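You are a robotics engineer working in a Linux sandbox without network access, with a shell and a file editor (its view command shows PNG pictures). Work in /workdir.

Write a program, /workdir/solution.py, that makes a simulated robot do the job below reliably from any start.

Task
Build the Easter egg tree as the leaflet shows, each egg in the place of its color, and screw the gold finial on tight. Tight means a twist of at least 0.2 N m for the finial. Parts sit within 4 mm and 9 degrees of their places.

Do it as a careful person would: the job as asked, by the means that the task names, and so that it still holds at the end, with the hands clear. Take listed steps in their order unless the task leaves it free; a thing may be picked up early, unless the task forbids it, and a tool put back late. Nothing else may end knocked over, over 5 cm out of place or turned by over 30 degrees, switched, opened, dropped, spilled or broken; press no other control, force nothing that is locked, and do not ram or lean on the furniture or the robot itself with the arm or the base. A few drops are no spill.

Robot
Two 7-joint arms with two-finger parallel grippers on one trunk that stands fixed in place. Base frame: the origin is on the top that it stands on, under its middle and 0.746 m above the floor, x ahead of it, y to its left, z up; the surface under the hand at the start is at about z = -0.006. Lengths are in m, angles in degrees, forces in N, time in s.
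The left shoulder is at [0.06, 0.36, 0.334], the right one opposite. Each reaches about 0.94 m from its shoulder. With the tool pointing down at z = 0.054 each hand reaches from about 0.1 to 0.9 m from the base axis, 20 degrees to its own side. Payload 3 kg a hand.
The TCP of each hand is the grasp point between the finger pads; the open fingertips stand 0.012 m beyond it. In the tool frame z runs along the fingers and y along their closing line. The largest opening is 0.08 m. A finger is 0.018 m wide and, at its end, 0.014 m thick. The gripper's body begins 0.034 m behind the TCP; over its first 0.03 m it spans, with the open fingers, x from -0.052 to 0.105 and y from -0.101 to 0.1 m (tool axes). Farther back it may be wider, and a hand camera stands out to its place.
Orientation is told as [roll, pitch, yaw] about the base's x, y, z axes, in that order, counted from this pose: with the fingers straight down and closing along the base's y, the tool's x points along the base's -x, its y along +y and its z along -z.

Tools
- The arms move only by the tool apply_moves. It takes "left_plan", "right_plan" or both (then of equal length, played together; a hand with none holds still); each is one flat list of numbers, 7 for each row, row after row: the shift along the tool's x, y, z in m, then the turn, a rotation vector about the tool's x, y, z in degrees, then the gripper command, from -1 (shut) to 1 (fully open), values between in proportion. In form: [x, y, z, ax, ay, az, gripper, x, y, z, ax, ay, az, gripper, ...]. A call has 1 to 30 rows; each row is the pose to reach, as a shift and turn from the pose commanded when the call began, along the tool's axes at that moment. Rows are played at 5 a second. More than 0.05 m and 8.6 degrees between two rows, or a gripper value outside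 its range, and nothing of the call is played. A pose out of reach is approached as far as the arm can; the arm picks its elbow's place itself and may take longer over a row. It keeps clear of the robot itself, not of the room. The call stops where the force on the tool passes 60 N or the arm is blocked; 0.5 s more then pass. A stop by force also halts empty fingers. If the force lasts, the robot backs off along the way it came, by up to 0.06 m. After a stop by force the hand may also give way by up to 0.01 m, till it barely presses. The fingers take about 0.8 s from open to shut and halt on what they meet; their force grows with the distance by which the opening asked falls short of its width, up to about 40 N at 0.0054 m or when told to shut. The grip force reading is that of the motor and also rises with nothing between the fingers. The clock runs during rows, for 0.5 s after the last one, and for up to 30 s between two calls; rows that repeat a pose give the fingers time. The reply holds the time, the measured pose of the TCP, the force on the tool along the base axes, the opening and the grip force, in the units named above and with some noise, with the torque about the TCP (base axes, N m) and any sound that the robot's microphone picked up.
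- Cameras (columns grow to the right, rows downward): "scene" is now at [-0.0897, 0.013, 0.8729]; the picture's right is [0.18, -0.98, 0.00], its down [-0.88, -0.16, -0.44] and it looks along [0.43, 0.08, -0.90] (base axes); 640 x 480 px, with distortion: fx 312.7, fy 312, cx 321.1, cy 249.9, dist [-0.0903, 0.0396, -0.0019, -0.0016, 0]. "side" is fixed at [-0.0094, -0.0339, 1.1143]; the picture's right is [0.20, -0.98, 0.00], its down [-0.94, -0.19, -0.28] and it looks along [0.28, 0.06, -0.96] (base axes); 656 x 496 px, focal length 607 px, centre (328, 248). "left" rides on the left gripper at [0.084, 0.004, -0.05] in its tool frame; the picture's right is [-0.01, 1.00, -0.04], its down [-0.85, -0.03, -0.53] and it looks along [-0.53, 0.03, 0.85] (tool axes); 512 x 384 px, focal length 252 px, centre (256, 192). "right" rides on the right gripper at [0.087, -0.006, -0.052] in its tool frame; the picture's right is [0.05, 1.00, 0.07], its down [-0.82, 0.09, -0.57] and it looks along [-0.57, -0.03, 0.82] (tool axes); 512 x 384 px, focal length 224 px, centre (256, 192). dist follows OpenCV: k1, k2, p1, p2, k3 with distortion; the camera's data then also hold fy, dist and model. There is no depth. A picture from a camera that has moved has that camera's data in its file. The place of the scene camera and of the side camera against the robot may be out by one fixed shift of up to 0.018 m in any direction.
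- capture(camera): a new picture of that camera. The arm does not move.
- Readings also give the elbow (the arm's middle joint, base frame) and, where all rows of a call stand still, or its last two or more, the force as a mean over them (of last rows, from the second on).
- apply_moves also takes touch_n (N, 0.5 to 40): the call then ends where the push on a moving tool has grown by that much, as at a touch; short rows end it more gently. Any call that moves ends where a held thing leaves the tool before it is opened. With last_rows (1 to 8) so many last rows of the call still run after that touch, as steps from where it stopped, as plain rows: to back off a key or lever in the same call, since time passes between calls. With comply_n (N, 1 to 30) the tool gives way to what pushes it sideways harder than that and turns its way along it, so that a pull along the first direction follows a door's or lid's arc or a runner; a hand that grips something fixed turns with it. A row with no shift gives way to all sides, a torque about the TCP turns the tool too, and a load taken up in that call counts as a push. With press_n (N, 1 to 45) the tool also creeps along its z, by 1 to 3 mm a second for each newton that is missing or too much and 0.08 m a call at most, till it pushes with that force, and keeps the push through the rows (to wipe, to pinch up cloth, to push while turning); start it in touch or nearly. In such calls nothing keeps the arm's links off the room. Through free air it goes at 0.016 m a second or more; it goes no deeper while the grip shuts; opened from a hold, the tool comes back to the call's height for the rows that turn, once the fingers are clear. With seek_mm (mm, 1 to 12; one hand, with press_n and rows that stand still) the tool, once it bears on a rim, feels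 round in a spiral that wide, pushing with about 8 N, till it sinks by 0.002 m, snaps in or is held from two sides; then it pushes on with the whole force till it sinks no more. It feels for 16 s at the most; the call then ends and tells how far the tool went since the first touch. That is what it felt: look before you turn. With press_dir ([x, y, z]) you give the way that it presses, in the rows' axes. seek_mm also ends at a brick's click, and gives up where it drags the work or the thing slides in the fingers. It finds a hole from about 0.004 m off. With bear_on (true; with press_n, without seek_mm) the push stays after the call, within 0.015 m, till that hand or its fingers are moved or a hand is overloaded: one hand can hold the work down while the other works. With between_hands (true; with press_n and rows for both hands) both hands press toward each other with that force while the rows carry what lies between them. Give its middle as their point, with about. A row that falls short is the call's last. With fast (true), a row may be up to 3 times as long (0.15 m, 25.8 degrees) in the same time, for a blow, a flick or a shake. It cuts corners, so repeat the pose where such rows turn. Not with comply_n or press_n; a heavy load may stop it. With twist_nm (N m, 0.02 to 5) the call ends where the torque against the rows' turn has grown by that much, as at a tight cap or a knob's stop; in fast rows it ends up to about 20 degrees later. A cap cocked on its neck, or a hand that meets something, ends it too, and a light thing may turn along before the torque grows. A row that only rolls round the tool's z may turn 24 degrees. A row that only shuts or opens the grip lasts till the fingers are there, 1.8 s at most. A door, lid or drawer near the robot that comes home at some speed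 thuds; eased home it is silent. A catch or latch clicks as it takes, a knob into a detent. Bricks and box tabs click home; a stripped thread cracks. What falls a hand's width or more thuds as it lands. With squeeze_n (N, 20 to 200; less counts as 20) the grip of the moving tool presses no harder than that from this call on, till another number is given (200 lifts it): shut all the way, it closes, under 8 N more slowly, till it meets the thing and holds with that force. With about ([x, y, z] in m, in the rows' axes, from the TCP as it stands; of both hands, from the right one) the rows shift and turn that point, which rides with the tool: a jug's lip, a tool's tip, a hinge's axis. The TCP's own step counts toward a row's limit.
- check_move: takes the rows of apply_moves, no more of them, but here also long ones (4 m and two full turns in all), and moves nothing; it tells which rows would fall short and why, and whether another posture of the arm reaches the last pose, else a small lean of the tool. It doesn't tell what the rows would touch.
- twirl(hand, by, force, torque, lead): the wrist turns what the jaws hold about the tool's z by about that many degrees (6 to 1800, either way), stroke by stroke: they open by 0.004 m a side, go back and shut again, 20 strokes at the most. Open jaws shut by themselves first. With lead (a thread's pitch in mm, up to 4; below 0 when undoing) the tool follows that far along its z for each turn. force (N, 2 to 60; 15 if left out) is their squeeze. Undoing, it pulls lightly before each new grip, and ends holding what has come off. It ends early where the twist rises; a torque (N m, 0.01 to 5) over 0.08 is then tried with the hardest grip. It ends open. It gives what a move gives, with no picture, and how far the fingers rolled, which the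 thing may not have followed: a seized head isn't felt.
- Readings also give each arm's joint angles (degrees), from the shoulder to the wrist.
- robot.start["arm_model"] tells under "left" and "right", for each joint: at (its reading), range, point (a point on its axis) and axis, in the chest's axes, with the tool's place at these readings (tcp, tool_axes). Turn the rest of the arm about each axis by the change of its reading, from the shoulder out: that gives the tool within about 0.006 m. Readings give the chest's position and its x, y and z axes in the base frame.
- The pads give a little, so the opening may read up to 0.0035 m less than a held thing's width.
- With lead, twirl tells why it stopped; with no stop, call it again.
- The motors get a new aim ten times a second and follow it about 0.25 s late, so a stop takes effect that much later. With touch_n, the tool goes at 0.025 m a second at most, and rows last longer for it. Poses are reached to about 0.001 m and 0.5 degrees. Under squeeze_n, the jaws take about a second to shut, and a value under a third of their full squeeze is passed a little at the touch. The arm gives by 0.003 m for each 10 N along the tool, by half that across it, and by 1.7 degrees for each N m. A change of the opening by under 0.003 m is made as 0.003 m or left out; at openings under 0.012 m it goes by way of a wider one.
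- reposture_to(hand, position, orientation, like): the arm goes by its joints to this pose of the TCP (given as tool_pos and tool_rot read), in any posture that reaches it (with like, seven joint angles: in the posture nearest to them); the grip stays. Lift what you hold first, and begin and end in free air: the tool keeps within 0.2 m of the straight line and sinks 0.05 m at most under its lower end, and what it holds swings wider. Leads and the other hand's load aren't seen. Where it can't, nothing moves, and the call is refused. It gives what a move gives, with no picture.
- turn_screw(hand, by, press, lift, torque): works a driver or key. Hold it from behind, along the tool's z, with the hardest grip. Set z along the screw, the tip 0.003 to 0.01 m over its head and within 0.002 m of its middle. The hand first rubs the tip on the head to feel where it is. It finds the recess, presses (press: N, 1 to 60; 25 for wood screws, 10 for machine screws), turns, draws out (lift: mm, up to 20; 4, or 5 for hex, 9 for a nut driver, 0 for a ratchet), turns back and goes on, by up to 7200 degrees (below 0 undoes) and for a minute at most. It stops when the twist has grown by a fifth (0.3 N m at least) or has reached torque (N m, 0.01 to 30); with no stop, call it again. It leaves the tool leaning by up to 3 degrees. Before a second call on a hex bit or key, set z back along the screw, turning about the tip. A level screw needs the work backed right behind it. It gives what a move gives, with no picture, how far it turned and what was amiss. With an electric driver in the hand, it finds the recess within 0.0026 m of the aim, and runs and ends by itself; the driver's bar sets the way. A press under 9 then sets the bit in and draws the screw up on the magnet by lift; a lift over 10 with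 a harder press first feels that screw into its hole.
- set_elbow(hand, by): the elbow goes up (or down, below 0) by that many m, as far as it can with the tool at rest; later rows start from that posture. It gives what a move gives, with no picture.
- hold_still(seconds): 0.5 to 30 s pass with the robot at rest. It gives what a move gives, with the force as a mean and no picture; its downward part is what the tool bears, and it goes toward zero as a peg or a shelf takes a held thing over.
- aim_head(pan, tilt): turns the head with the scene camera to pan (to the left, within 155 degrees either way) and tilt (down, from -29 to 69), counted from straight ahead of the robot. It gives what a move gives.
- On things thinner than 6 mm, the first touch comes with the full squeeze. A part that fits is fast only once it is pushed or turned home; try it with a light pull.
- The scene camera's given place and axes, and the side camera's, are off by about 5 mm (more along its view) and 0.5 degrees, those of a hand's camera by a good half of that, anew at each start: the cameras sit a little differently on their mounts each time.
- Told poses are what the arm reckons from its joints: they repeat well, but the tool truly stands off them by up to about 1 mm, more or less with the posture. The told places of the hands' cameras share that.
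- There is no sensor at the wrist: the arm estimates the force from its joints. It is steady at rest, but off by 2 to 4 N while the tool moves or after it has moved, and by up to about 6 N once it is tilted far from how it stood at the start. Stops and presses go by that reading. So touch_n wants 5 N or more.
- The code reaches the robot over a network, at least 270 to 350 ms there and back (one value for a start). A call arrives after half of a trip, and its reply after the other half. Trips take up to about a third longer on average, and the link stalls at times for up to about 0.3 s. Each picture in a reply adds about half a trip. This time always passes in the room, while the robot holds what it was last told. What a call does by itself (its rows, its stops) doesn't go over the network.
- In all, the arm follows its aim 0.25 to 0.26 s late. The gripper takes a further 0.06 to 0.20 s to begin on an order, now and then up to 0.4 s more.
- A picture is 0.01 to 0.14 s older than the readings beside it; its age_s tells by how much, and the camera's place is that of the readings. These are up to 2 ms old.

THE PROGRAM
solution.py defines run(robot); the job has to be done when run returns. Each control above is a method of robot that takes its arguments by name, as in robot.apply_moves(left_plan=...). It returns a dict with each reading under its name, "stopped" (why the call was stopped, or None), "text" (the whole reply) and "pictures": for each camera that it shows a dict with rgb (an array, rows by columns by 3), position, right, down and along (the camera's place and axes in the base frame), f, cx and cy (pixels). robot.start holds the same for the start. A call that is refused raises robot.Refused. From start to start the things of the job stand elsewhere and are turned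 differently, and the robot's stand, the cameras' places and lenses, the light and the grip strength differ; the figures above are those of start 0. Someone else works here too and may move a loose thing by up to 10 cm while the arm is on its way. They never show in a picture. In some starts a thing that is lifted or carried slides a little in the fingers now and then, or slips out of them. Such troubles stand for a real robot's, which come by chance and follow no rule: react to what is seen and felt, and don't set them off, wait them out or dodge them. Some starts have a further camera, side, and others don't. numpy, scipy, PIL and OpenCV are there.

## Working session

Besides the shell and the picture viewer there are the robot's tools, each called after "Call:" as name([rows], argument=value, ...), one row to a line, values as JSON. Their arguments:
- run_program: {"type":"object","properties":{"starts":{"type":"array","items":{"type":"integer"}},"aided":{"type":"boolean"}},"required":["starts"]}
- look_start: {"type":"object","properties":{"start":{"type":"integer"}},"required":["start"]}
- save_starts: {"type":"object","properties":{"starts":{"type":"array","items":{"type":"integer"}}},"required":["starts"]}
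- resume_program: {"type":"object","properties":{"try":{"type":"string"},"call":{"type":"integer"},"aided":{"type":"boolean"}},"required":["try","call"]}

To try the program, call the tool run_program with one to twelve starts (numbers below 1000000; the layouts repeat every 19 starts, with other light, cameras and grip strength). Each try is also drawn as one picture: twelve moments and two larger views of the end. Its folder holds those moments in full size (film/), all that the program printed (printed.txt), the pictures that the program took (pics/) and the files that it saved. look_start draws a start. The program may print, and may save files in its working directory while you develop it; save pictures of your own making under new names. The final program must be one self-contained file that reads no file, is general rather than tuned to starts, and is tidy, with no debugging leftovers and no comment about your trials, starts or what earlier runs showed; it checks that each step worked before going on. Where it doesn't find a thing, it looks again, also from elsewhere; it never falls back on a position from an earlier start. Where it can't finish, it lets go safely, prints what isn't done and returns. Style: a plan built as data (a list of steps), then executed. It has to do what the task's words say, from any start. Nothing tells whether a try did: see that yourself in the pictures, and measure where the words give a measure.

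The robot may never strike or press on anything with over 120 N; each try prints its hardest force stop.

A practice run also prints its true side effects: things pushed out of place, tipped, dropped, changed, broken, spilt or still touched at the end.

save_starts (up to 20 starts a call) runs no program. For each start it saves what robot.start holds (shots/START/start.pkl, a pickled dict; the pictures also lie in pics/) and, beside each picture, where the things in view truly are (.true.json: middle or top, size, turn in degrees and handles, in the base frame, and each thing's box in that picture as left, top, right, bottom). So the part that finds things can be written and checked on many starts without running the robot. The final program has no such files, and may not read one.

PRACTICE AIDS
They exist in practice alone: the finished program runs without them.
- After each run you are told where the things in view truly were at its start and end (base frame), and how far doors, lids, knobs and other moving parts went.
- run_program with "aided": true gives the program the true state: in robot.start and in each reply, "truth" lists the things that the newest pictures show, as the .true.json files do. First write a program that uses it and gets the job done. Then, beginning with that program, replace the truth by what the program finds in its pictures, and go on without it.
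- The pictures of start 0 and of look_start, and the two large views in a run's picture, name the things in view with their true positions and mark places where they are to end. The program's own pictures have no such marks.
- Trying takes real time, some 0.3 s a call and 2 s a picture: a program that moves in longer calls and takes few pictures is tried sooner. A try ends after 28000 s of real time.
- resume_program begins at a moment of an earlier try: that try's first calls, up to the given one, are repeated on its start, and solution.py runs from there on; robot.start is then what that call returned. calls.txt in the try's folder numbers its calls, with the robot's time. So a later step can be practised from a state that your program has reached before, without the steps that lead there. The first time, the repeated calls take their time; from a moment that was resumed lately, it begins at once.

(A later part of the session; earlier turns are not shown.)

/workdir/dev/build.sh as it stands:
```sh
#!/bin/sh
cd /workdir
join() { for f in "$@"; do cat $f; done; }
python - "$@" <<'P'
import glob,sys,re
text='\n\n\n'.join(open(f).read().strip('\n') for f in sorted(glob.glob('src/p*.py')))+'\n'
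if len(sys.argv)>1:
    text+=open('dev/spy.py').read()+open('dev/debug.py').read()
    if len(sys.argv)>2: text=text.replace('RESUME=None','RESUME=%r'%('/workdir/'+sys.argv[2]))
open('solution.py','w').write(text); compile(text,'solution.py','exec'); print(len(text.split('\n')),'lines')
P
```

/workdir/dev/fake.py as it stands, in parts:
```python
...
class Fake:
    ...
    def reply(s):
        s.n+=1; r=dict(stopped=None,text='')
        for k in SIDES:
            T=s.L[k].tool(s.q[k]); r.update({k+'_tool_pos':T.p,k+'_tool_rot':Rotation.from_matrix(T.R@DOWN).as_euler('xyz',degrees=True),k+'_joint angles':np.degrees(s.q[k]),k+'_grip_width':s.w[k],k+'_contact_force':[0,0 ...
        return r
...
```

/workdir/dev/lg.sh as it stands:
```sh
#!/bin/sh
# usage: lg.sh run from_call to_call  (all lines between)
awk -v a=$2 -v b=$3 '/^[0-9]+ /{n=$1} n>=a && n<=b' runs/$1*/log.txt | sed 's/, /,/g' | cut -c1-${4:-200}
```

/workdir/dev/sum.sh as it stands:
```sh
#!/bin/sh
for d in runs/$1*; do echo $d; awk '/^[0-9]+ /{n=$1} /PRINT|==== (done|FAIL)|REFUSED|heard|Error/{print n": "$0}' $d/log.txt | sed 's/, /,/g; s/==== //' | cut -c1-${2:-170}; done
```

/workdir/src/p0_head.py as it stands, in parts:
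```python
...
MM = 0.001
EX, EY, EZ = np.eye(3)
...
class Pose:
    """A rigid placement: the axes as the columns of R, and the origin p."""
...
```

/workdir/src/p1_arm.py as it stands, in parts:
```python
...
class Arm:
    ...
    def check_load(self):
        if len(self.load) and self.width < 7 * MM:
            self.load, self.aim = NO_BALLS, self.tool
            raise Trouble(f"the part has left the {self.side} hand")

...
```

```bash
cd /workdir && export OMP_NUM_THREADS=1; (timeout 500 python -u -m dev.fake 6 > /tmp/f1.txt 2>&1 &  timeout 500 python -u -m dev.fake 9 > /tmp/f2.txt 2>&1; wait); for f in /tmp/f1.txt /tmp/f2.txt; do awk '/to_take/{ if ($NF>2.5) print; next} /aside|stats|calls/{print}' $f | cut -c1-220; done
```

```text
  aside green egg [ 0.257 -0.137  0.027] False
   to_take bead 2 None 10.5
   to_take bead 2 None 9.7
   to_take bead 2 None 10.0
   to_take bead 2 None 11.0
   to_take bead 2 None 10.2
   to_take bead 2 None 9.7
   to_take bead 2 None 9.9
   to_take bead 2 None 9.2
   to_take bead 3 11.9 14.6
   to_take bead 3 5.4 11.5
  aside bead [0.227 0.194 0.027] True
   to_take bead 2 5.4 11.3
  aside bead [0.227 0.194 0.025] False
   to_take finial 2 7.3 5.1
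  aside finial [ 0.239 -0.212  0.029] False
   to_take yellow egg 2 7.4 9.8
   to_take pink egg 2 None 10.2
   to_take pink egg 2 None 10.3
   to_take pink egg 2 None 10.3
   to_take pink egg 2 None 10.6
   to_take pink egg 2 None 10.6
   to_take pink egg 2 None 10.6
   to_take pink egg 2 None 10.7
   to_take pink egg 2 None 10.6
   to_take pink egg 3 10.5 15.8
   to_take pink egg 3 7.7 12.5
   to_take pink egg 2 2.8 2.7
  aside pink egg [ 0.257 -0.137  0.028] True
   to_take pink egg 2 4.7 2.6
   to_take yellow egg 2 8.4 4.7
6 314s calls 393 short 0 {'aside': 5, 'worst': [('f', 7.3), ('e', 8.4)], 'held': 4.2, 'grope': [(3, 0), (3, 0), (4, 1)]} []
  aside bead [ 0.229 -0.066  0.02 ] False
   to_take finial 2 5.8 9.4
  aside finial [ 0.257 -0.098  0.024] False
   to_take pink egg 2 10.4 11.0
   to_take pink egg 3 None 9.9
   to_take pink egg 3 None 7.8
   to_take pink egg 3 10.1 12.6
   to_take pink egg 3 5.0 7.9
  aside pink egg [ 0.302 -0.1    0.023] True
   to_take yellow egg 2 None 5.0
   to_take yellow egg 2 None 4.9
   to_take yellow egg 2 None 4.9
   to_take yellow egg 2 None 4.9
   to_take yellow egg 2 None 4.9
   to_take yellow egg 2 None 4.8
   to_take yellow egg 2 None 4.9
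   to_take yellow egg 2 None 4.8
   to_take yellow egg 3 None 10.0
   to_take yellow egg 3 11.6 9.4
   to_take yellow egg 3 7.0 8.1
  aside yellow egg [ 0.302 -0.1    0.023] True
   to_take yellow egg 2 6.2 2.9
   to_take green egg 2 5.7 5.3
9 179s calls 364 short 0 {'aside': 4, 'worst': [('e', 9.3), ('e', 6.2)], 'held': 4.5} []
```

```bash
cd /workdir && python - <<'E'
from dev.ed import sub
sub('''        options = [(cost + 0.3 * arm.parked, arm, grip, width) for arm in arms''','''        if goal and not goal.rigid:
            ways = [way for way in ways if abs(way[1].y @ pose.z) < 0.24]
        options = [(cost + 0.3 * arm.parked, arm, grip, width) for arm in arms''')
E
export OMP_NUM_THREADS=1; (timeout 570 python -m dev.fake 6 9 > /tmp/f1.txt 2>&1 &  timeout 570 python -m dev.fake 13 17 > /tmp/f2.txt 2>&1; wait); cat /tmp/f1.txt /tmp/f2.txt | cut -c1-420; dev/build.sh debug
```

```text
6 159s calls 393 short 0 {'aside': 5, 'worst': [('f', 7.3), ('e', 8.4)], 'held': 4.2, 'grope': [(3, 0), (3, 0), (4, 1)]} []
7 41s calls 348 short 0 {'aside': 4, 'worst': [('e', 9.7)], 'held': 5.2} ["To set the green egg on the shortest branch: the green egg is out of the hands' reach.", "[('green egg', [-0.303, -0.395, 0.008], -33, np.False_)]"]
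8 80s calls 391 short 0 {'aside': 5, 'worst': [], 'held': 5.2, 'grope': [(7, 2), (5, 0)]} []
13 64s calls 366 short 0 {'aside': 4, 'worst': [('f', 6.2), ('e', 6.2)], 'held': 3.5} []
14 114s calls 384 short 0 {'aside': 5, 'worst': [('f', 7.1), ('e', 7.1)], 'grope': [(2, 0)], 'held': 4.0} []
15 183s calls 373 short 0 {'aside': 4, 'worst': [('e', 7.9), ('e', 6.5)], 'grope': [(3, 0), (2, 0), (4, 1), (4, 1)], 'held': 3.4} []
2451 lines
```

Call:
run_program(starts=[4,6,7,8,5,19], aided=true)

```text
start 4: the program ran to its end; ended at 1202 s after 680 calls; force stops 0; side effects: none; picture: runs/035_start4/film.png
truly, at the start (base frame, m): longest branch middle [0.361, 0.321, 0.024], turned 112.0 degrees; spacer bead middle [0.232, 0.234, 0.016], turned -31.0 degrees; pink peg egg middle [0.41, -0.121, 0.024], turned 6.0 degrees; blue peg egg middle [0.558, -0.265, 0.024], turned 77.0 degrees; long branch middle [0.455, 0.331, 0.024], turned 103.0 degrees; spacer bead middle [0.457, 0.008, 0.016], turned -102.0 degrees; yellow peg egg middle [0.479, -0.098, 0.024], turned 71.0 degrees; green peg egg middle [0.329, 0.185, 0.024], turned 128.0 degrees; short branch middle [0.277, 0.318, 0.024], turned -82.0 degrees; spacer bead middle [0.19, 0.303, 0.016], turned 27.0 degrees; blue peg egg middle [0.598, -0.129, 0.009], turned 70.0 degrees; pink peg egg middle [0.327, -0.086, 0.024], turned 31.0 degrees; shortest branch middle [0.409, 0.335, 0.024], turned -77.0 degrees; spacer bead middle [0.368, -0.368, 0.008], turned -63.0 degrees; green peg egg middle [0.404, -0.187, 0.024], turned 58.0 degrees; yellow peg egg middle [0.484, -0.317, 0.016], turned 86.0 degrees
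truly, at the end (base frame, m): longest branch middle [0.406, 0.093, 0.059], turned 95.0 degrees; spacer bead middle [0.405, 0.093, 0.148], turned 82.0 degrees; pink peg egg middle [0.413, 0.018, 0.156], turned 21.0 degrees; blue peg egg middle [0.418, -0.03, 0.081], turned 32.0 degrees; long branch middle [0.406, 0.093, 0.097], turned -174.0 degrees; spacer bead middle [0.406, 0.093, 0.073], turned 105.0 degrees; yellow peg egg middle [0.461, 0.098, 0.193], turned 132.0 degrees; green peg egg middle [0.507, 0.104, 0.118], turned 24.0 degrees; short branch middle [0.406, 0.093, 0.134], turned -85.0 degrees; spacer bead middle [0.405, 0.093, 0.185], turned 27.0 degrees; blue peg egg middle [0.398, 0.168, 0.156], turned -62.0 degrees; pink peg egg middle [0.394, 0.217, 0.081], turned -88.0 degrees; shortest branch middle [0.405, 0.093, 0.171], turned -175.0 degrees; spacer bead middle [0.405, 0.093, 0.11], turned -103.0 degrees; green peg egg middle [0.351, 0.088, 0.193], turned 163.0 degrees; yellow peg egg middle [0.305, 0.083, 0.118], turned 147.0 degrees
The finial takes 0.45 N m after 5.6 turns.
To set the blue egg on the short branch: the right arm did not arrive: stopped (right hand): the held thing left the tool; the commanded pose is now the measured one.
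To set the blue egg on the short branch: the part has left the right hand.
The tree is built and its finial is tight.
wall 1720 robot 1593 calls 680 rss 427

start 6: the program ran to its end; ended at 1248 s after 722 calls; force stops 0; side effects: none; picture: runs/035_start6/film.png
truly, at the start (base frame, m): longest branch middle [0.327, 0.301, 0.027], turned 98.0 degrees; spacer bead middle [0.491, -0.166, 0.019], turned -145.0 degrees; pink peg egg middle [0.437, -0.236, 0.027], turned -34.0 degrees; blue peg egg middle [0.352, -0.361, 0.013], turned 157.0 degrees; long branch middle [0.431, 0.317, 0.027], turned 94.0 degrees; spacer bead middle [0.198, 0.197, 0.019], turned -60.0 degrees; yellow peg egg middle [0.526, -0.035, 0.016], turned 38.0 degrees; green peg egg middle [0.573, -0.24, 0.013], turned 76.0 degrees; short branch middle [0.248, 0.294, 0.027], turned 86.0 degrees; spacer bead middle [0.523, -0.3, 0.019], turned 35.0 degrees; blue peg egg middle [0.315, -0.071, 0.027], turned 175.0 degrees; pink peg egg middle [0.205, 0.29, 0.027], turned 96.0 degrees; shortest branch middle [0.377, 0.292, 0.027], turned 93.0 degrees; spacer bead middle [0.205, -0.143, 0.019], turned 161.0 degrees; green peg egg middle [0.293, -0.154, 0.027], turned 21.0 degrees; yellow peg egg middle [0.35, -0.141, 0.027], turned 173.0 degrees
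truly, at the end (base frame, m): longest branch middle [0.371, 0.07, 0.061], turned 93.0 degrees; spacer bead middle [0.371, 0.07, 0.109], turned -61.0 degrees; pink peg egg middle [0.364, 0.189, 0.081], turned -65.0 degrees; blue peg egg middle [0.369, 0.142, 0.152], turned 31.0 degrees; long branch middle [0.371, 0.07, 0.096], turned 3.0 degrees; spacer bead middle [0.371, 0.07, 0.18], turned 39.0 degrees; yellow peg egg middle [0.423, 0.073, 0.188], turned 124.0 degrees; green peg egg middle [0.319, 0.068, 0.188], turned -169.0 degrees; short branch middle [0.371, 0.07, 0.132], turned 92.0 degrees; spacer bead middle [0.371, 0.07, 0.074], turned 50.0 degrees; blue peg egg middle [0.378, -0.048, 0.081], turned -171.0 degrees; pink peg egg middle [0.374, -0.001, 0.152], turned 51.0 degrees; shortest branch middle [0.371, 0.07, 0.167], turned 3.0 degrees; spacer bead middle [0.371, 0.071, 0.145], turned -156.0 degrees; green peg egg middle [0.468, 0.075, 0.117], turned -175.0 degrees; yellow peg egg middle [0.274, 0.066, 0.117], turned 83.0 degrees
The finial takes 0.44 N m after 6.4 turns.
The tree is built and its finial is tight.
wall 1694 robot 1521 calls 722 rss 342

start 7: the program ran to its end; ended at 1023 s after 612 calls; force stops 0; side effects: none; picture: runs/035_start7/film.png
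truly, at the start (base frame, m): longest branch middle [0.361, 0.234, 0.024], turned 88.0 degrees; spacer bead middle [0.168, 0.045, 0.008], turned 69.0 degrees; pink peg egg middle [0.403, -0.26, 0.023], turned 175.0 degrees; blue peg egg middle [0.364, -0.431, 0.016], turned 125.0 degrees; long branch middle [0.472, 0.226, 0.024], turned 103.0 degrees; spacer bead middle [0.209, -0.156, 0.016], turned 91.0 degrees; yellow peg egg middle [0.334, -0.263, 0.023], turned -133.0 degrees; green peg egg middle [0.469, -0.43, 0.016], turned -2.0 degrees; short branch middle [0.277, 0.227, 0.02], turned -67.0 degrees; spacer bead middle [0.267, -0.121, 0.016], turned -73.0 degrees; blue peg egg middle [0.22, 0.139, 0.024], turned -104.0 degrees; pink peg egg middle [0.426, -0.372, 0.024], turned -126.0 degrees; shortest branch middle [0.412, 0.218, 0.024], turned 86.0 degrees; spacer bead middle [0.348, -0.123, 0.016], turned 38.0 degrees; green peg egg middle [0.355, -0.315, 0.023], turned -6.0 degrees; yellow peg egg middle [0.344, -0.204, 0.023], turned 55.0 degrees
truly, at the end (base frame, m): longest branch middle [0.371, -0.014, 0.058], turned 84.0 degrees; spacer bead middle [0.37, -0.014, 0.18], turned -141.0 degrees; pink peg egg middle [0.384, 0.106, 0.079], turned -81.0 degrees; blue peg egg middle [0.379, 0.059, 0.151], turned 155.0 degrees; long branch middle [0.371, -0.014, 0.094], turned 174.0 degrees; spacer bead middle [0.371, -0.014, 0.144], turned 94.0 degrees; yellow peg egg middle [0.273, -0.003, 0.115], turned 21.0 degrees; green peg egg middle [0.469, -0.024, 0.115], turned 73.0 degrees; short branch middle [0.37, -0.014, 0.13], turned 83.0 degrees; spacer bead middle [0.37, -0.014, 0.071], turned -87.0 degrees; blue peg egg middle [0.359, -0.133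, 0.079], turned 120.0 degrees; pink peg egg middle [0.362, -0.086, 0.151], turned 175.0 degrees; shortest branch middle [0.371, -0.014, 0.166], turned -7.0 degrees; spacer bead middle [0.37, -0.014, 0.107], turned -21.0 degrees; green peg egg middle [0.318, -0.007, 0.187], turned 173.0 degrees; yellow peg egg middle [0.424, -0.021, 0.187], turned 70.0 degrees
The finial takes 0.51 N m after 5.2 turns.
The tree is built and its finial is tight.
wall 1269 robot 1185 calls 612 rss 330

start 8: the program ran to its end; ended at 1057 s after 611 calls; force stops 0; side effects: none; picture: runs/035_start8/film.png
truly, at the start (base frame, m): longest branch middle [0.401, 0.266, 0.019], turned 85.0 degrees; spacer bead middle [0.469, -0.051, 0.011], turned 87.0 degrees; pink peg egg middle [0.46, -0.375, 0.011], turned 53.0 degrees; blue peg egg middle [0.24, -0.174, 0.019], turned -73.0 degrees; long branch middle [0.526, 0.263, 0.019], turned 98.0 degrees; spacer bead middle [0.255, 0.318, 0.011], turned 65.0 degrees; yellow peg egg middle [0.51, -0.302, 0.019], turned -41.0 degrees; green peg egg middle [0.398, -0.372, 0.011], turned -170.0 degrees; short branch middle [0.318, 0.279, 0.019], turned -74.0 degrees; spacer bead middle [0.193, 0.117, 0.003], turned -78.0 degrees; blue peg egg middle [0.572, -0.273, 0.005], turned -85.0 degrees; pink peg egg middle [0.426, -0.286, 0.019], turned -123.0 degrees; shortest branch middle [0.459, 0.271, 0.019], turned 91.0 degrees; spacer bead middle [0.178, -0.056, 0.003], turned -164.0 degrees; green peg egg middle [0.487, -0.166, 0.019], turned 177.0 degrees; yellow peg egg middle [0.349, -0.278, 0.019], turned -114.0 degrees
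truly, at the end (base frame, m): longest branch middle [0.419, 0.042, 0.053], turned 88.0 degrees; spacer bead middle [0.418, 0.042, 0.067], turned -152.0 degrees; pink peg egg middle [0.415, -0.031, 0.147], turned -22.0 degrees; blue peg egg middle [0.414, -0.079, 0.074], turned -164.0 degrees; long branch middle [0.418, 0.042, 0.09], turned 178.0 degrees; spacer bead middle [0.419, 0.042, 0.176], turned 142.0 degrees; yellow peg egg middle [0.473, 0.039, 0.184], turned -10.0 degrees; green peg egg middle [0.365, 0.045, 0.184], turned -95.0 degrees; short branch middle [0.419, 0.042, 0.126], turned -93.0 degrees; spacer bead middle [0.419, 0.042, 0.103], turned 16.0 degrees; blue peg egg middle [0.422, 0.115, 0.147], turned -73.0 degrees; pink peg egg middle [0.423, 0.164, 0.074], turned -168.0 degrees; shortest branch middle [0.419, 0.042, 0.163], turned -3.0 degrees; spacer bead middle [0.419, 0.042, 0.14], turned -159.0 degrees; green peg egg middle [0.518, 0.038, 0.111], turned -93.0 degrees; yellow peg egg middle [0.319, 0.047, 0.111], turned -9.0 degrees
The finial takes 0.41 N m after 4.9 turns.
The tree is built and its finial is tight.
wall 1336 robot 1246 calls 611 rss 357

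start 5: the program ran to its end; ended at 1318 s after 736 calls; force stops 0; side effects: none; picture: runs/035_start5/film.png
truly, at the start (base frame, m): longest branch middle [0.315, 0.296, 0.024], turned 96.0 degrees; spacer bead middle [0.143, 0.107, 0.009], turned 116.0 degrees; pink peg egg middle [0.489, -0.319, 0.016], turned 13.0 degrees; blue peg egg middle [0.553, -0.302, 0.016], turned -48.0 degrees; long branch middle [0.429, 0.318, 0.024], turned 93.0 degrees; spacer bead middle [0.372, -0.245, 0.016], turned -97.0 degrees; yellow peg egg middle [0.371, -0.158, 0.024], turned -66.0 degrees; green peg egg middle [0.589, -0.152, 0.01], turned 93.0 degrees; short branch middle [0.265, 0.302, 0.024], turned 93.0 degrees; spacer bead middle [0.187, -0.091, 0.009], turned -156.0 degrees; blue peg egg middle [0.479, -0.006, 0.024], turned 126.0 degrees; pink peg egg middle [0.212, 0.206, 0.024], turned 140.0 degrees; shortest branch middle [0.371, 0.303, 0.024], turned 107.0 degrees; spacer bead middle [0.49, 0.05, 0.016], turned -150.0 degrees; green peg egg middle [0.17, 0.288, 0.024], turned 34.0 degrees; yellow peg egg middle [0.457, -0.181, 0.024], turned 23.0 degrees
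truly, at the end (base frame, m): longest branch middle [0.373, 0.074, 0.057], turned 97.0 degrees; spacer bead middle [0.373, 0.074, 0.141], turned 42.0 degrees; pink peg egg middle [0.387, 0.004, 0.148], turned -152.0 degrees; blue peg egg middle [0.36, 0.144, 0.148], turned 57.0 degrees; long branch middle [0.373, 0.074, 0.092], turned 7.0 degrees; spacer bead middle [0.373, 0.074, 0.07], turned 49.0 degrees; yellow peg egg middle [0.278, 0.062, 0.113], turned -51.0 degrees; green peg egg middle [0.321, 0.068, 0.183], turned 162.0 degrees; short branch middle [0.373, 0.074, 0.128], turned 101.0 degrees; spacer bead middle [0.373, 0.074, 0.176], turned -141.0 degrees; blue peg egg middle [0.387, -0.043, 0.078], turned 51.0 degrees; pink peg egg middle [0.36, 0.19, 0.077], turned -55.0 degrees; shortest branch middle [0.373, 0.074, 0.163], turned 6.0 degrees; spacer bead middle [0.373, 0.074, 0.105], turned -56.0 degrees; green peg egg middle [0.469, 0.085, 0.113], turned 141.0 degrees; yellow peg egg middle [0.425, 0.08, 0.183], turned -96.0 degrees
To thread on the short branch: the short branch is not where it was.
The finial takes 0.44 N m after 5.9 turns.
The tree is built and its finial is tight.
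wall 1565 robot 1431 calls 736 rss 449

start 19: the program ran to its end; ended at 1183 s after 677 calls; force stops 0; side effects: none; picture: runs/035_start19/film.png
truly, at the start (base frame, m): longest branch middle [0.361, 0.333, 0.024], turned 86.0 degrees; spacer bead middle [0.472, -0.049, 0.016], turned -168.0 degrees; pink peg egg middle [0.499, 0.13, 0.024], turned 79.0 degrees; blue peg egg middle [0.437, -0.224, 0.024], turned -119.0 degrees; long branch middle [0.488, 0.333, 0.024], turned 80.0 degrees; spacer bead middle [0.218, 0.259, 0.016], turned -115.0 degrees; yellow peg egg middle [0.269, 0.018, 0.024], turned 102.0 degrees; green peg egg middle [0.446, -0.298, 0.024], turned 145.0 degrees; short branch middle [0.275, 0.324, 0.024], turned 80.0 degrees; spacer bead middle [0.17, 0.17, 0.008], turned 75.0 degrees; blue peg egg middle [0.36, -0.131, 0.024], turned -44.0 degrees; pink peg egg middle [0.606, -0.324, 0.009], turned 96.0 degrees; shortest branch middle [0.421, 0.334, 0.024], turned 102.0 degrees; spacer bead middle [0.144, -0.044, 0.008], turned 6.0 degrees; green peg egg middle [0.522, -0.203, 0.024], turned -56.0 degrees; yellow peg egg middle [0.348, -0.3, 0.024], turned -141.0 degrees
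truly, at the end (base frame, m): longest branch middle [0.398, 0.081, 0.06], turned 91.0 degrees; spacer bead middle [0.398, 0.081, 0.188], turned -104.0 degrees; pink peg egg middle [0.395, 0.207, 0.082], turned -12.0 degrees; blue peg egg middle [0.401, -0.045, 0.082], turned -75.0 degrees; long branch middle [0.398, 0.081, 0.098], turned 1.0 degrees; spacer bead middle [0.399, 0.08, 0.074], turned 70.0 degrees; yellow peg egg middle [0.454, 0.081, 0.196], turned -33.0 degrees; green peg egg middle [0.502, 0.081, 0.12], turned -35.0 degrees; short branch middle [0.398, 0.08, 0.136], turned 90.0 degrees; spacer bead middle [0.398, 0.08, 0.112], turned -103.0 degrees; blue peg egg middle [0.398, 0.156, 0.158], turned -177.0 degrees; pink peg egg middle [0.398, 0.005, 0.158], turned -122.0 degrees; shortest branch middle [0.398, 0.081, 0.174], turned -180.0 degrees; spacer bead middle [0.398, 0.08, 0.15], turned -29.0 degrees; green peg egg middle [0.343, 0.081, 0.196], turned -146.0 degrees; yellow peg egg middle [0.294, 0.079, 0.12], turned -21.0 degrees
To thread a bead on the longest branch: the bead is not where it was.
The finial takes 0.41 N m after 5.3 turns.
The tree is built and its finial is tight.
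wall 1455 robot 1360 calls 677 rss 384
```

```bash
cd /workdir && dev/sum.sh 035_start4 | grep -A4 "pink egg on the short"; n=$(grep -m1 "left the tool" runs/035_start4/log.txt | cut -d' ' -f1); dev/lg.sh 035_start4 $((n-16)) $((n+12)) 260
```

```text
562: done set the pink egg on the short branch 43s ERR [1.3,-1.2,-0.5] tilt 0/0
576: 576 1033.2 repos r [0.3469,-0.0815,0.2111] [-6.2,29.2,-4.1] F [0.4,1.0,-0.3] -0.01 w 0.0253 [24,0,14,136,15,71,32] ['heard: thud','stopped (right hand): the held thi
576: PRINT To set the blue egg on the short branch: the right arm did not arrive: stopped (right hand): the held thing left the tool; the commanded pose is now the measur
577: PRINT To set the blue egg on the short branch: the part has left the right hand.
613: done set the blue egg on the short branch 104s ERR [0.9,-0.4,0.0] tilt 0/0
560 990.2 apply r [0.4141,0.0175,0.1544] [0.1,31.0,-44.9] F [1.3,0.6,0.2] -0.02 w 0.0456  
561 992.1 apply r [0.4355,-0.0043,0.2067] [0.1,31.0,-45.0] F [0.8,0.7,-0.7] -0.02 w 0.0456  
562 capture right #111
    fit pink egg sup 0.83 n 61 d [0.3,0.0,1.2] 0.1
  sits pink egg True
==== done set the pink egg on the short branch 43s ERR [1.3,-1.2,-0.5] tilt 0/0
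==== STEP set the blue egg on the short branch call 562
  to_take blue egg  None 0.0s
  to_take blue egg  (7.64,'right',[599.2,-134.7,20.0],'tilt 49') 0.2s
  to_take blue egg  (7.64,'right',[599.2,-134.7,20.0],'tilt 49') 0.1s
  to_take blue egg ghost (1.34,'left',[336.1,-99.3,21.9],'tilt 30') 1.1s
  to_take blue egg  None 0.1s
  to_take blue egg ghost (1.02,'left',[261.6,-107.7,21.9],'tilt 30') 0.2s
  to_take blue egg  None 0.1s
  to_take blue egg ghost (1.07,'left',[314.7,-177.2,21.9],'tilt 30') 0.1s
  to_take blue egg  None 0.1s
  to_take blue egg ghost (1.29,'left',[338.0,-250.1,21.9],'tilt 30') 0.1s
  to_take blue egg  None 0.1s
  to_take blue egg ghost (1.06,'left',[187.1,-116.1,14.0],'tilt 30') 0.1s
  to_take blue egg  None 0.1s
  to_take blue egg ghost (1.78,'left',[525.1,-168.6,21.9],'tilt 30') 0.9s
  to_take blue egg  None 0.1s
  to_take blue egg ghost (2.32,'right',[558.4,-330.9,14.0],'tilt 30') 0.8s
  to_take blue egg  None 0.1s
  to_take blue egg ghost (1.51,'left',[158.5,137.3,14.0],'tilt 30') 0.2s
  to_take blue egg  None 0.1s
  to_take blue egg ghost None 2.0s
  to_take blue egg ghost None 2.2s
  to_take blue egg ghost None 2.9s
  to_take blue egg ghost (5.45,'right',[330.5,-96.5,19.4],'tilt 50') 2.7s
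  to_take blue egg  None 0.1s
  to_take blue egg ghost (5.5,'left',[330.9,-102.8,19.4],'tilt 50') 3.1s
  to_take blue egg  (10.1,'right',[599.2,-134.7,20.0],'tilt 49') 0.2s
563 1011.5 apply r [0.4353,-0.0041,0.2064] [0.1,31.0,-44.9] F [0.7,0.7,-0.5] -0.02 w 0.0578  
564 1013.4 repos r [0.4501,-0.0619,0.195] [-5.5,45.8,-83.5] F [0.2,1.2,-0.4] -0.15 w 0.0578 [9,4,18,141,67,48,55] 
565 1015.3 repos r [0.5873,-0.1758,0.0686] [-18.6,48.4,-130.8] F [0.7,1.5,0.6] -0.21 w 0.0578 [11,29,1,127,95,44,48] 
566 capture right #112
    fit yellow egg sup 0.89 n 109 d [-1.3,-1.5,0.8] 0.4
    fit blue egg sup 0.89 n 111 d [-2.5,-1.0,-0.3] 0.2
567 1018.9 apply r [0.597,-0.1354,0.033] [-18.5,48.4,-130.7] F [1.6,2.0,0.6] -0.04 w 0.0578  
568 1020.3 apply r [0.5968,-0.1357,0.0197] [-18.5,48.4,-130.7] F [0.4,2.2,0.8] -0.16 w 0.0578  
569 capture right #113
    fit yellow egg sup 0.82 n 119 d [-2.1,-1.4,-0.4] 0.5
    fit blue egg sup 0.85 n 150 d [-0.0,-0.2,-0.5] 0.3
570 1021.9 apply r [0.5966,-0.1356,0.0186] [-18.0,48.7,-130.4] F [-0.2,2.2,1.0] -0.23 w 0.0578  
571 1023.0 apply r [0.5968,-0.1365,0.0196] [-18.5,48.4,-130.7] F [0.5,2.1,1.3] -0.23 w 0.0578  
572 1025.1 apply r [0.5966,-0.1364,0.0194] [-18.5,48.4,-130.7] F [0.5,2.1,1.4] -0.21 w 0.0428  
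573 1027.3 apply r [0.5843,-0.1771,0.0689] [-18.4,48.5,-130.8] F [-0.4,1.3,-0.8] -0.21 w 0.0428  
574 1029.5 repos r [0.5359,-0.0986,0.1995] [-7.7,51.8,-91.8] F [1.0,0.6,0.2] 0.02 w 0.0428 [13,12,3,130,69,56,53] 
575 1031.2 repos r [0.4493,-0.0859,0.2897] [-3.2,40.3,-60.5] F [1.0,2.8,-1.1] 0.01 w 0.0428 [16,-4,6,132,43,69,59] 
WANTED [ 31.  -0.   7. 136.  14.  71.  32.]
576 1033.2 repos r [0.3469,-0.0815,0.2111] [-6.2,29.2,-4.1] F [0.4,1.0,-0.3] -0.01 w 0.0253 [24,0,14,136,15,71,32] ['heard: thud','stopped (right hand): the held thing left the tool; the commanded pose is now the measured one']
PRINT To set the blue egg on the short branch: the right arm did not arrive: stopped (right hand): the held thing left the tool; the commanded pose is now the measured one.
577 1035.0 repos r [0.3168,-0.0945,0.1812] [-3.1,40.4,-27.9] F [2.2,1.6,-0.4] 0.05 w 0.0 [21,-2,11,146,36,66,35] 
PRINT To set the blue egg on the short branch: the part has left the right hand.
578 1037.1 repos r [0.3068,-0.0888,0.1832] [0.1,7.4,-40.1] F [-0.7,2.0,0.8] -0.06 w 0.0 [40,-15,6,161,15,36,74] 
579 capture right #114
580 1040.4 repos r [0.3005,-0.1013,0.1831] [-0.1,7.3,40.1] F [-0.3,2.3,1.6] 0.01 w 0.0 [44,-15,3,159,2,44,5] 
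581 capture right #115
  find_lost True 0.3s [('blue egg','loose',[249.3,-153.3,20.7],'ERR [1.8,-0.1,2.7] tilt 100/100')]
  to_take blue egg  (5.26,'left',[250.5,-153.9,22.0],'tilt -20') 3.2s
582 1045.5 apply l [0.4355,0.4132,0.3349] [-0.2,-0.1,8.1] F [0.9,1.4,0.0] 0.03 w 0.0458  
583 1048.3 repos r [0.4371,-0.32,0.3338] [0.0,0.0,6.1] F [0.1,2.7,2.0] -0.08 w 0.0 [6,-30,0,148,0,62,0] 
584 1051.3 repos l [0.3719,0.0985,0.3406] [0.1,0.0,-113.3] F [2.4,4.2,-1.1] 0.05 w 0.0458 [39,-25,1,143,0,62,-74] 
585 1053.3 repos l [0.322,-0.0483,0.2548] [-6.7,-5.4,-161.0] F [1.9,2.0,-0.2] 0.25 w 0.0458 [50,-1,6,130,4,59,-108] 
586 1055.2 repos l [0.1968,-0.163,0.1377] [-0.2,-20.0,152.3] F [2.2,2.3,-0.2] 0.28 w 0.0458 [51,24,22,118,6,55,-140] 
587 1056.6 repos l [0.2674,-0.163,0.0878] [-0.1,-20.1,152.4] F [-0.9,1.2,2.2] 0.13 w 0.0458 [53,32,13,111,6,54,-147] 
588 capture left #116
    fit blue egg sup 0.74 n 117 d [0.1,-1.8,-1.5] 1.0
```

```bash
cd /workdir && python - <<'E'
from dev.ed import sub
sub('''    def check_load(self):
''','''    def check_load(self):
        if len(self.load) and "left the tool" in self.reply["text"]:
            self.width = self.robot.hold_still(seconds=1)[self.side + "_grip_width"]
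''')
sub("np.abs(across - end) < 0.1 * MM","np.abs(across - end) < 1.5 * MM")
sub('''        cost = 1 + abs(roll) / 6 + 2 * min(1, 2 * abs(frame[:, 1] @ pose.z))
''','''        askew = min(1, 2 * abs(frame[:, 1] @ pose.z))
''')
sub('''            found += [(cost + lift / 8 + back / 4, Pose(R, middle + (lift * EZ - back * R[:, 2]) * MM), round(np.ptp(across), 3))
                      for lift, back in ((1.5, 0), (5.5, 0), (2, 6.5))]
''','''            for lift, back in (0.5, 0), (3, 0), (5.5, 0), (2, 6.5):
                cost = abs(roll) / 6 + (1 + 2 * askew) * (1 + lift / 8 + back / 4)
                found.append((cost, Pose(R, middle + (lift * EZ - back * R[:, 2]) * MM), round(np.ptp(across), 3)))
''')
E
python -m dev.a4 | tail -1 | cut -c1-60; grep -c BUG runs/035*/log.txt; grep -h "out of reach\|REFUSED\|heard" runs/035*/log.txt | sed 's/, /,/g' | cut -c1-200 | head -20; dev/build.sh debug
```

```text
None
runs/035_start19/log.txt:0
runs/035_start4/log.txt:0
runs/035_start5/log.txt:0
runs/035_start6/log.txt:0
runs/035_start7/log.txt:0
runs/035_start8/log.txt:0
154 272.4 apply r [0.3994,0.0811,0.1834] [-0.2,-9.7,0.4] F [0.0,-1.2,1.5] 0.12 w 0.0447  ['heard: thud']
166 303.3 apply l [0.4033,0.0953,0.1795] [-0.2,1.1,-75.0] F [-0.3,2.2,-1.1] 0.03 w 0.044  ['heard: thud']
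576 1033.2 repos r [0.3469,-0.0815,0.2111] [-6.2,29.2,-4.1] F [0.4,1.0,-0.3] -0.01 w 0.0253 [24,0,14,136,15,71,32] ['heard: thud','stopped (right hand): the held thing left the tool; the commanded pos
139 242.1 apply r [0.3724,0.0673,0.1727] [0.4,1.1,15.3] F [1.9,-0.1,0.7] 0.06 w 0.0425  ['heard: thud']
158 277.6 apply l [0.37,-0.0133,0.1735] [0.1,11.3,0.1] F [-0.4,-0.6,1.5] -0.07 w 0.0432  ['heard: thud']
132 245.5 apply l [0.419,0.0416,0.1705] [-0.4,0.7,45.3] F [1.0,-0.5,-0.1] 0.07 w 0.0435  ['heard: thud']
2454 lines
```

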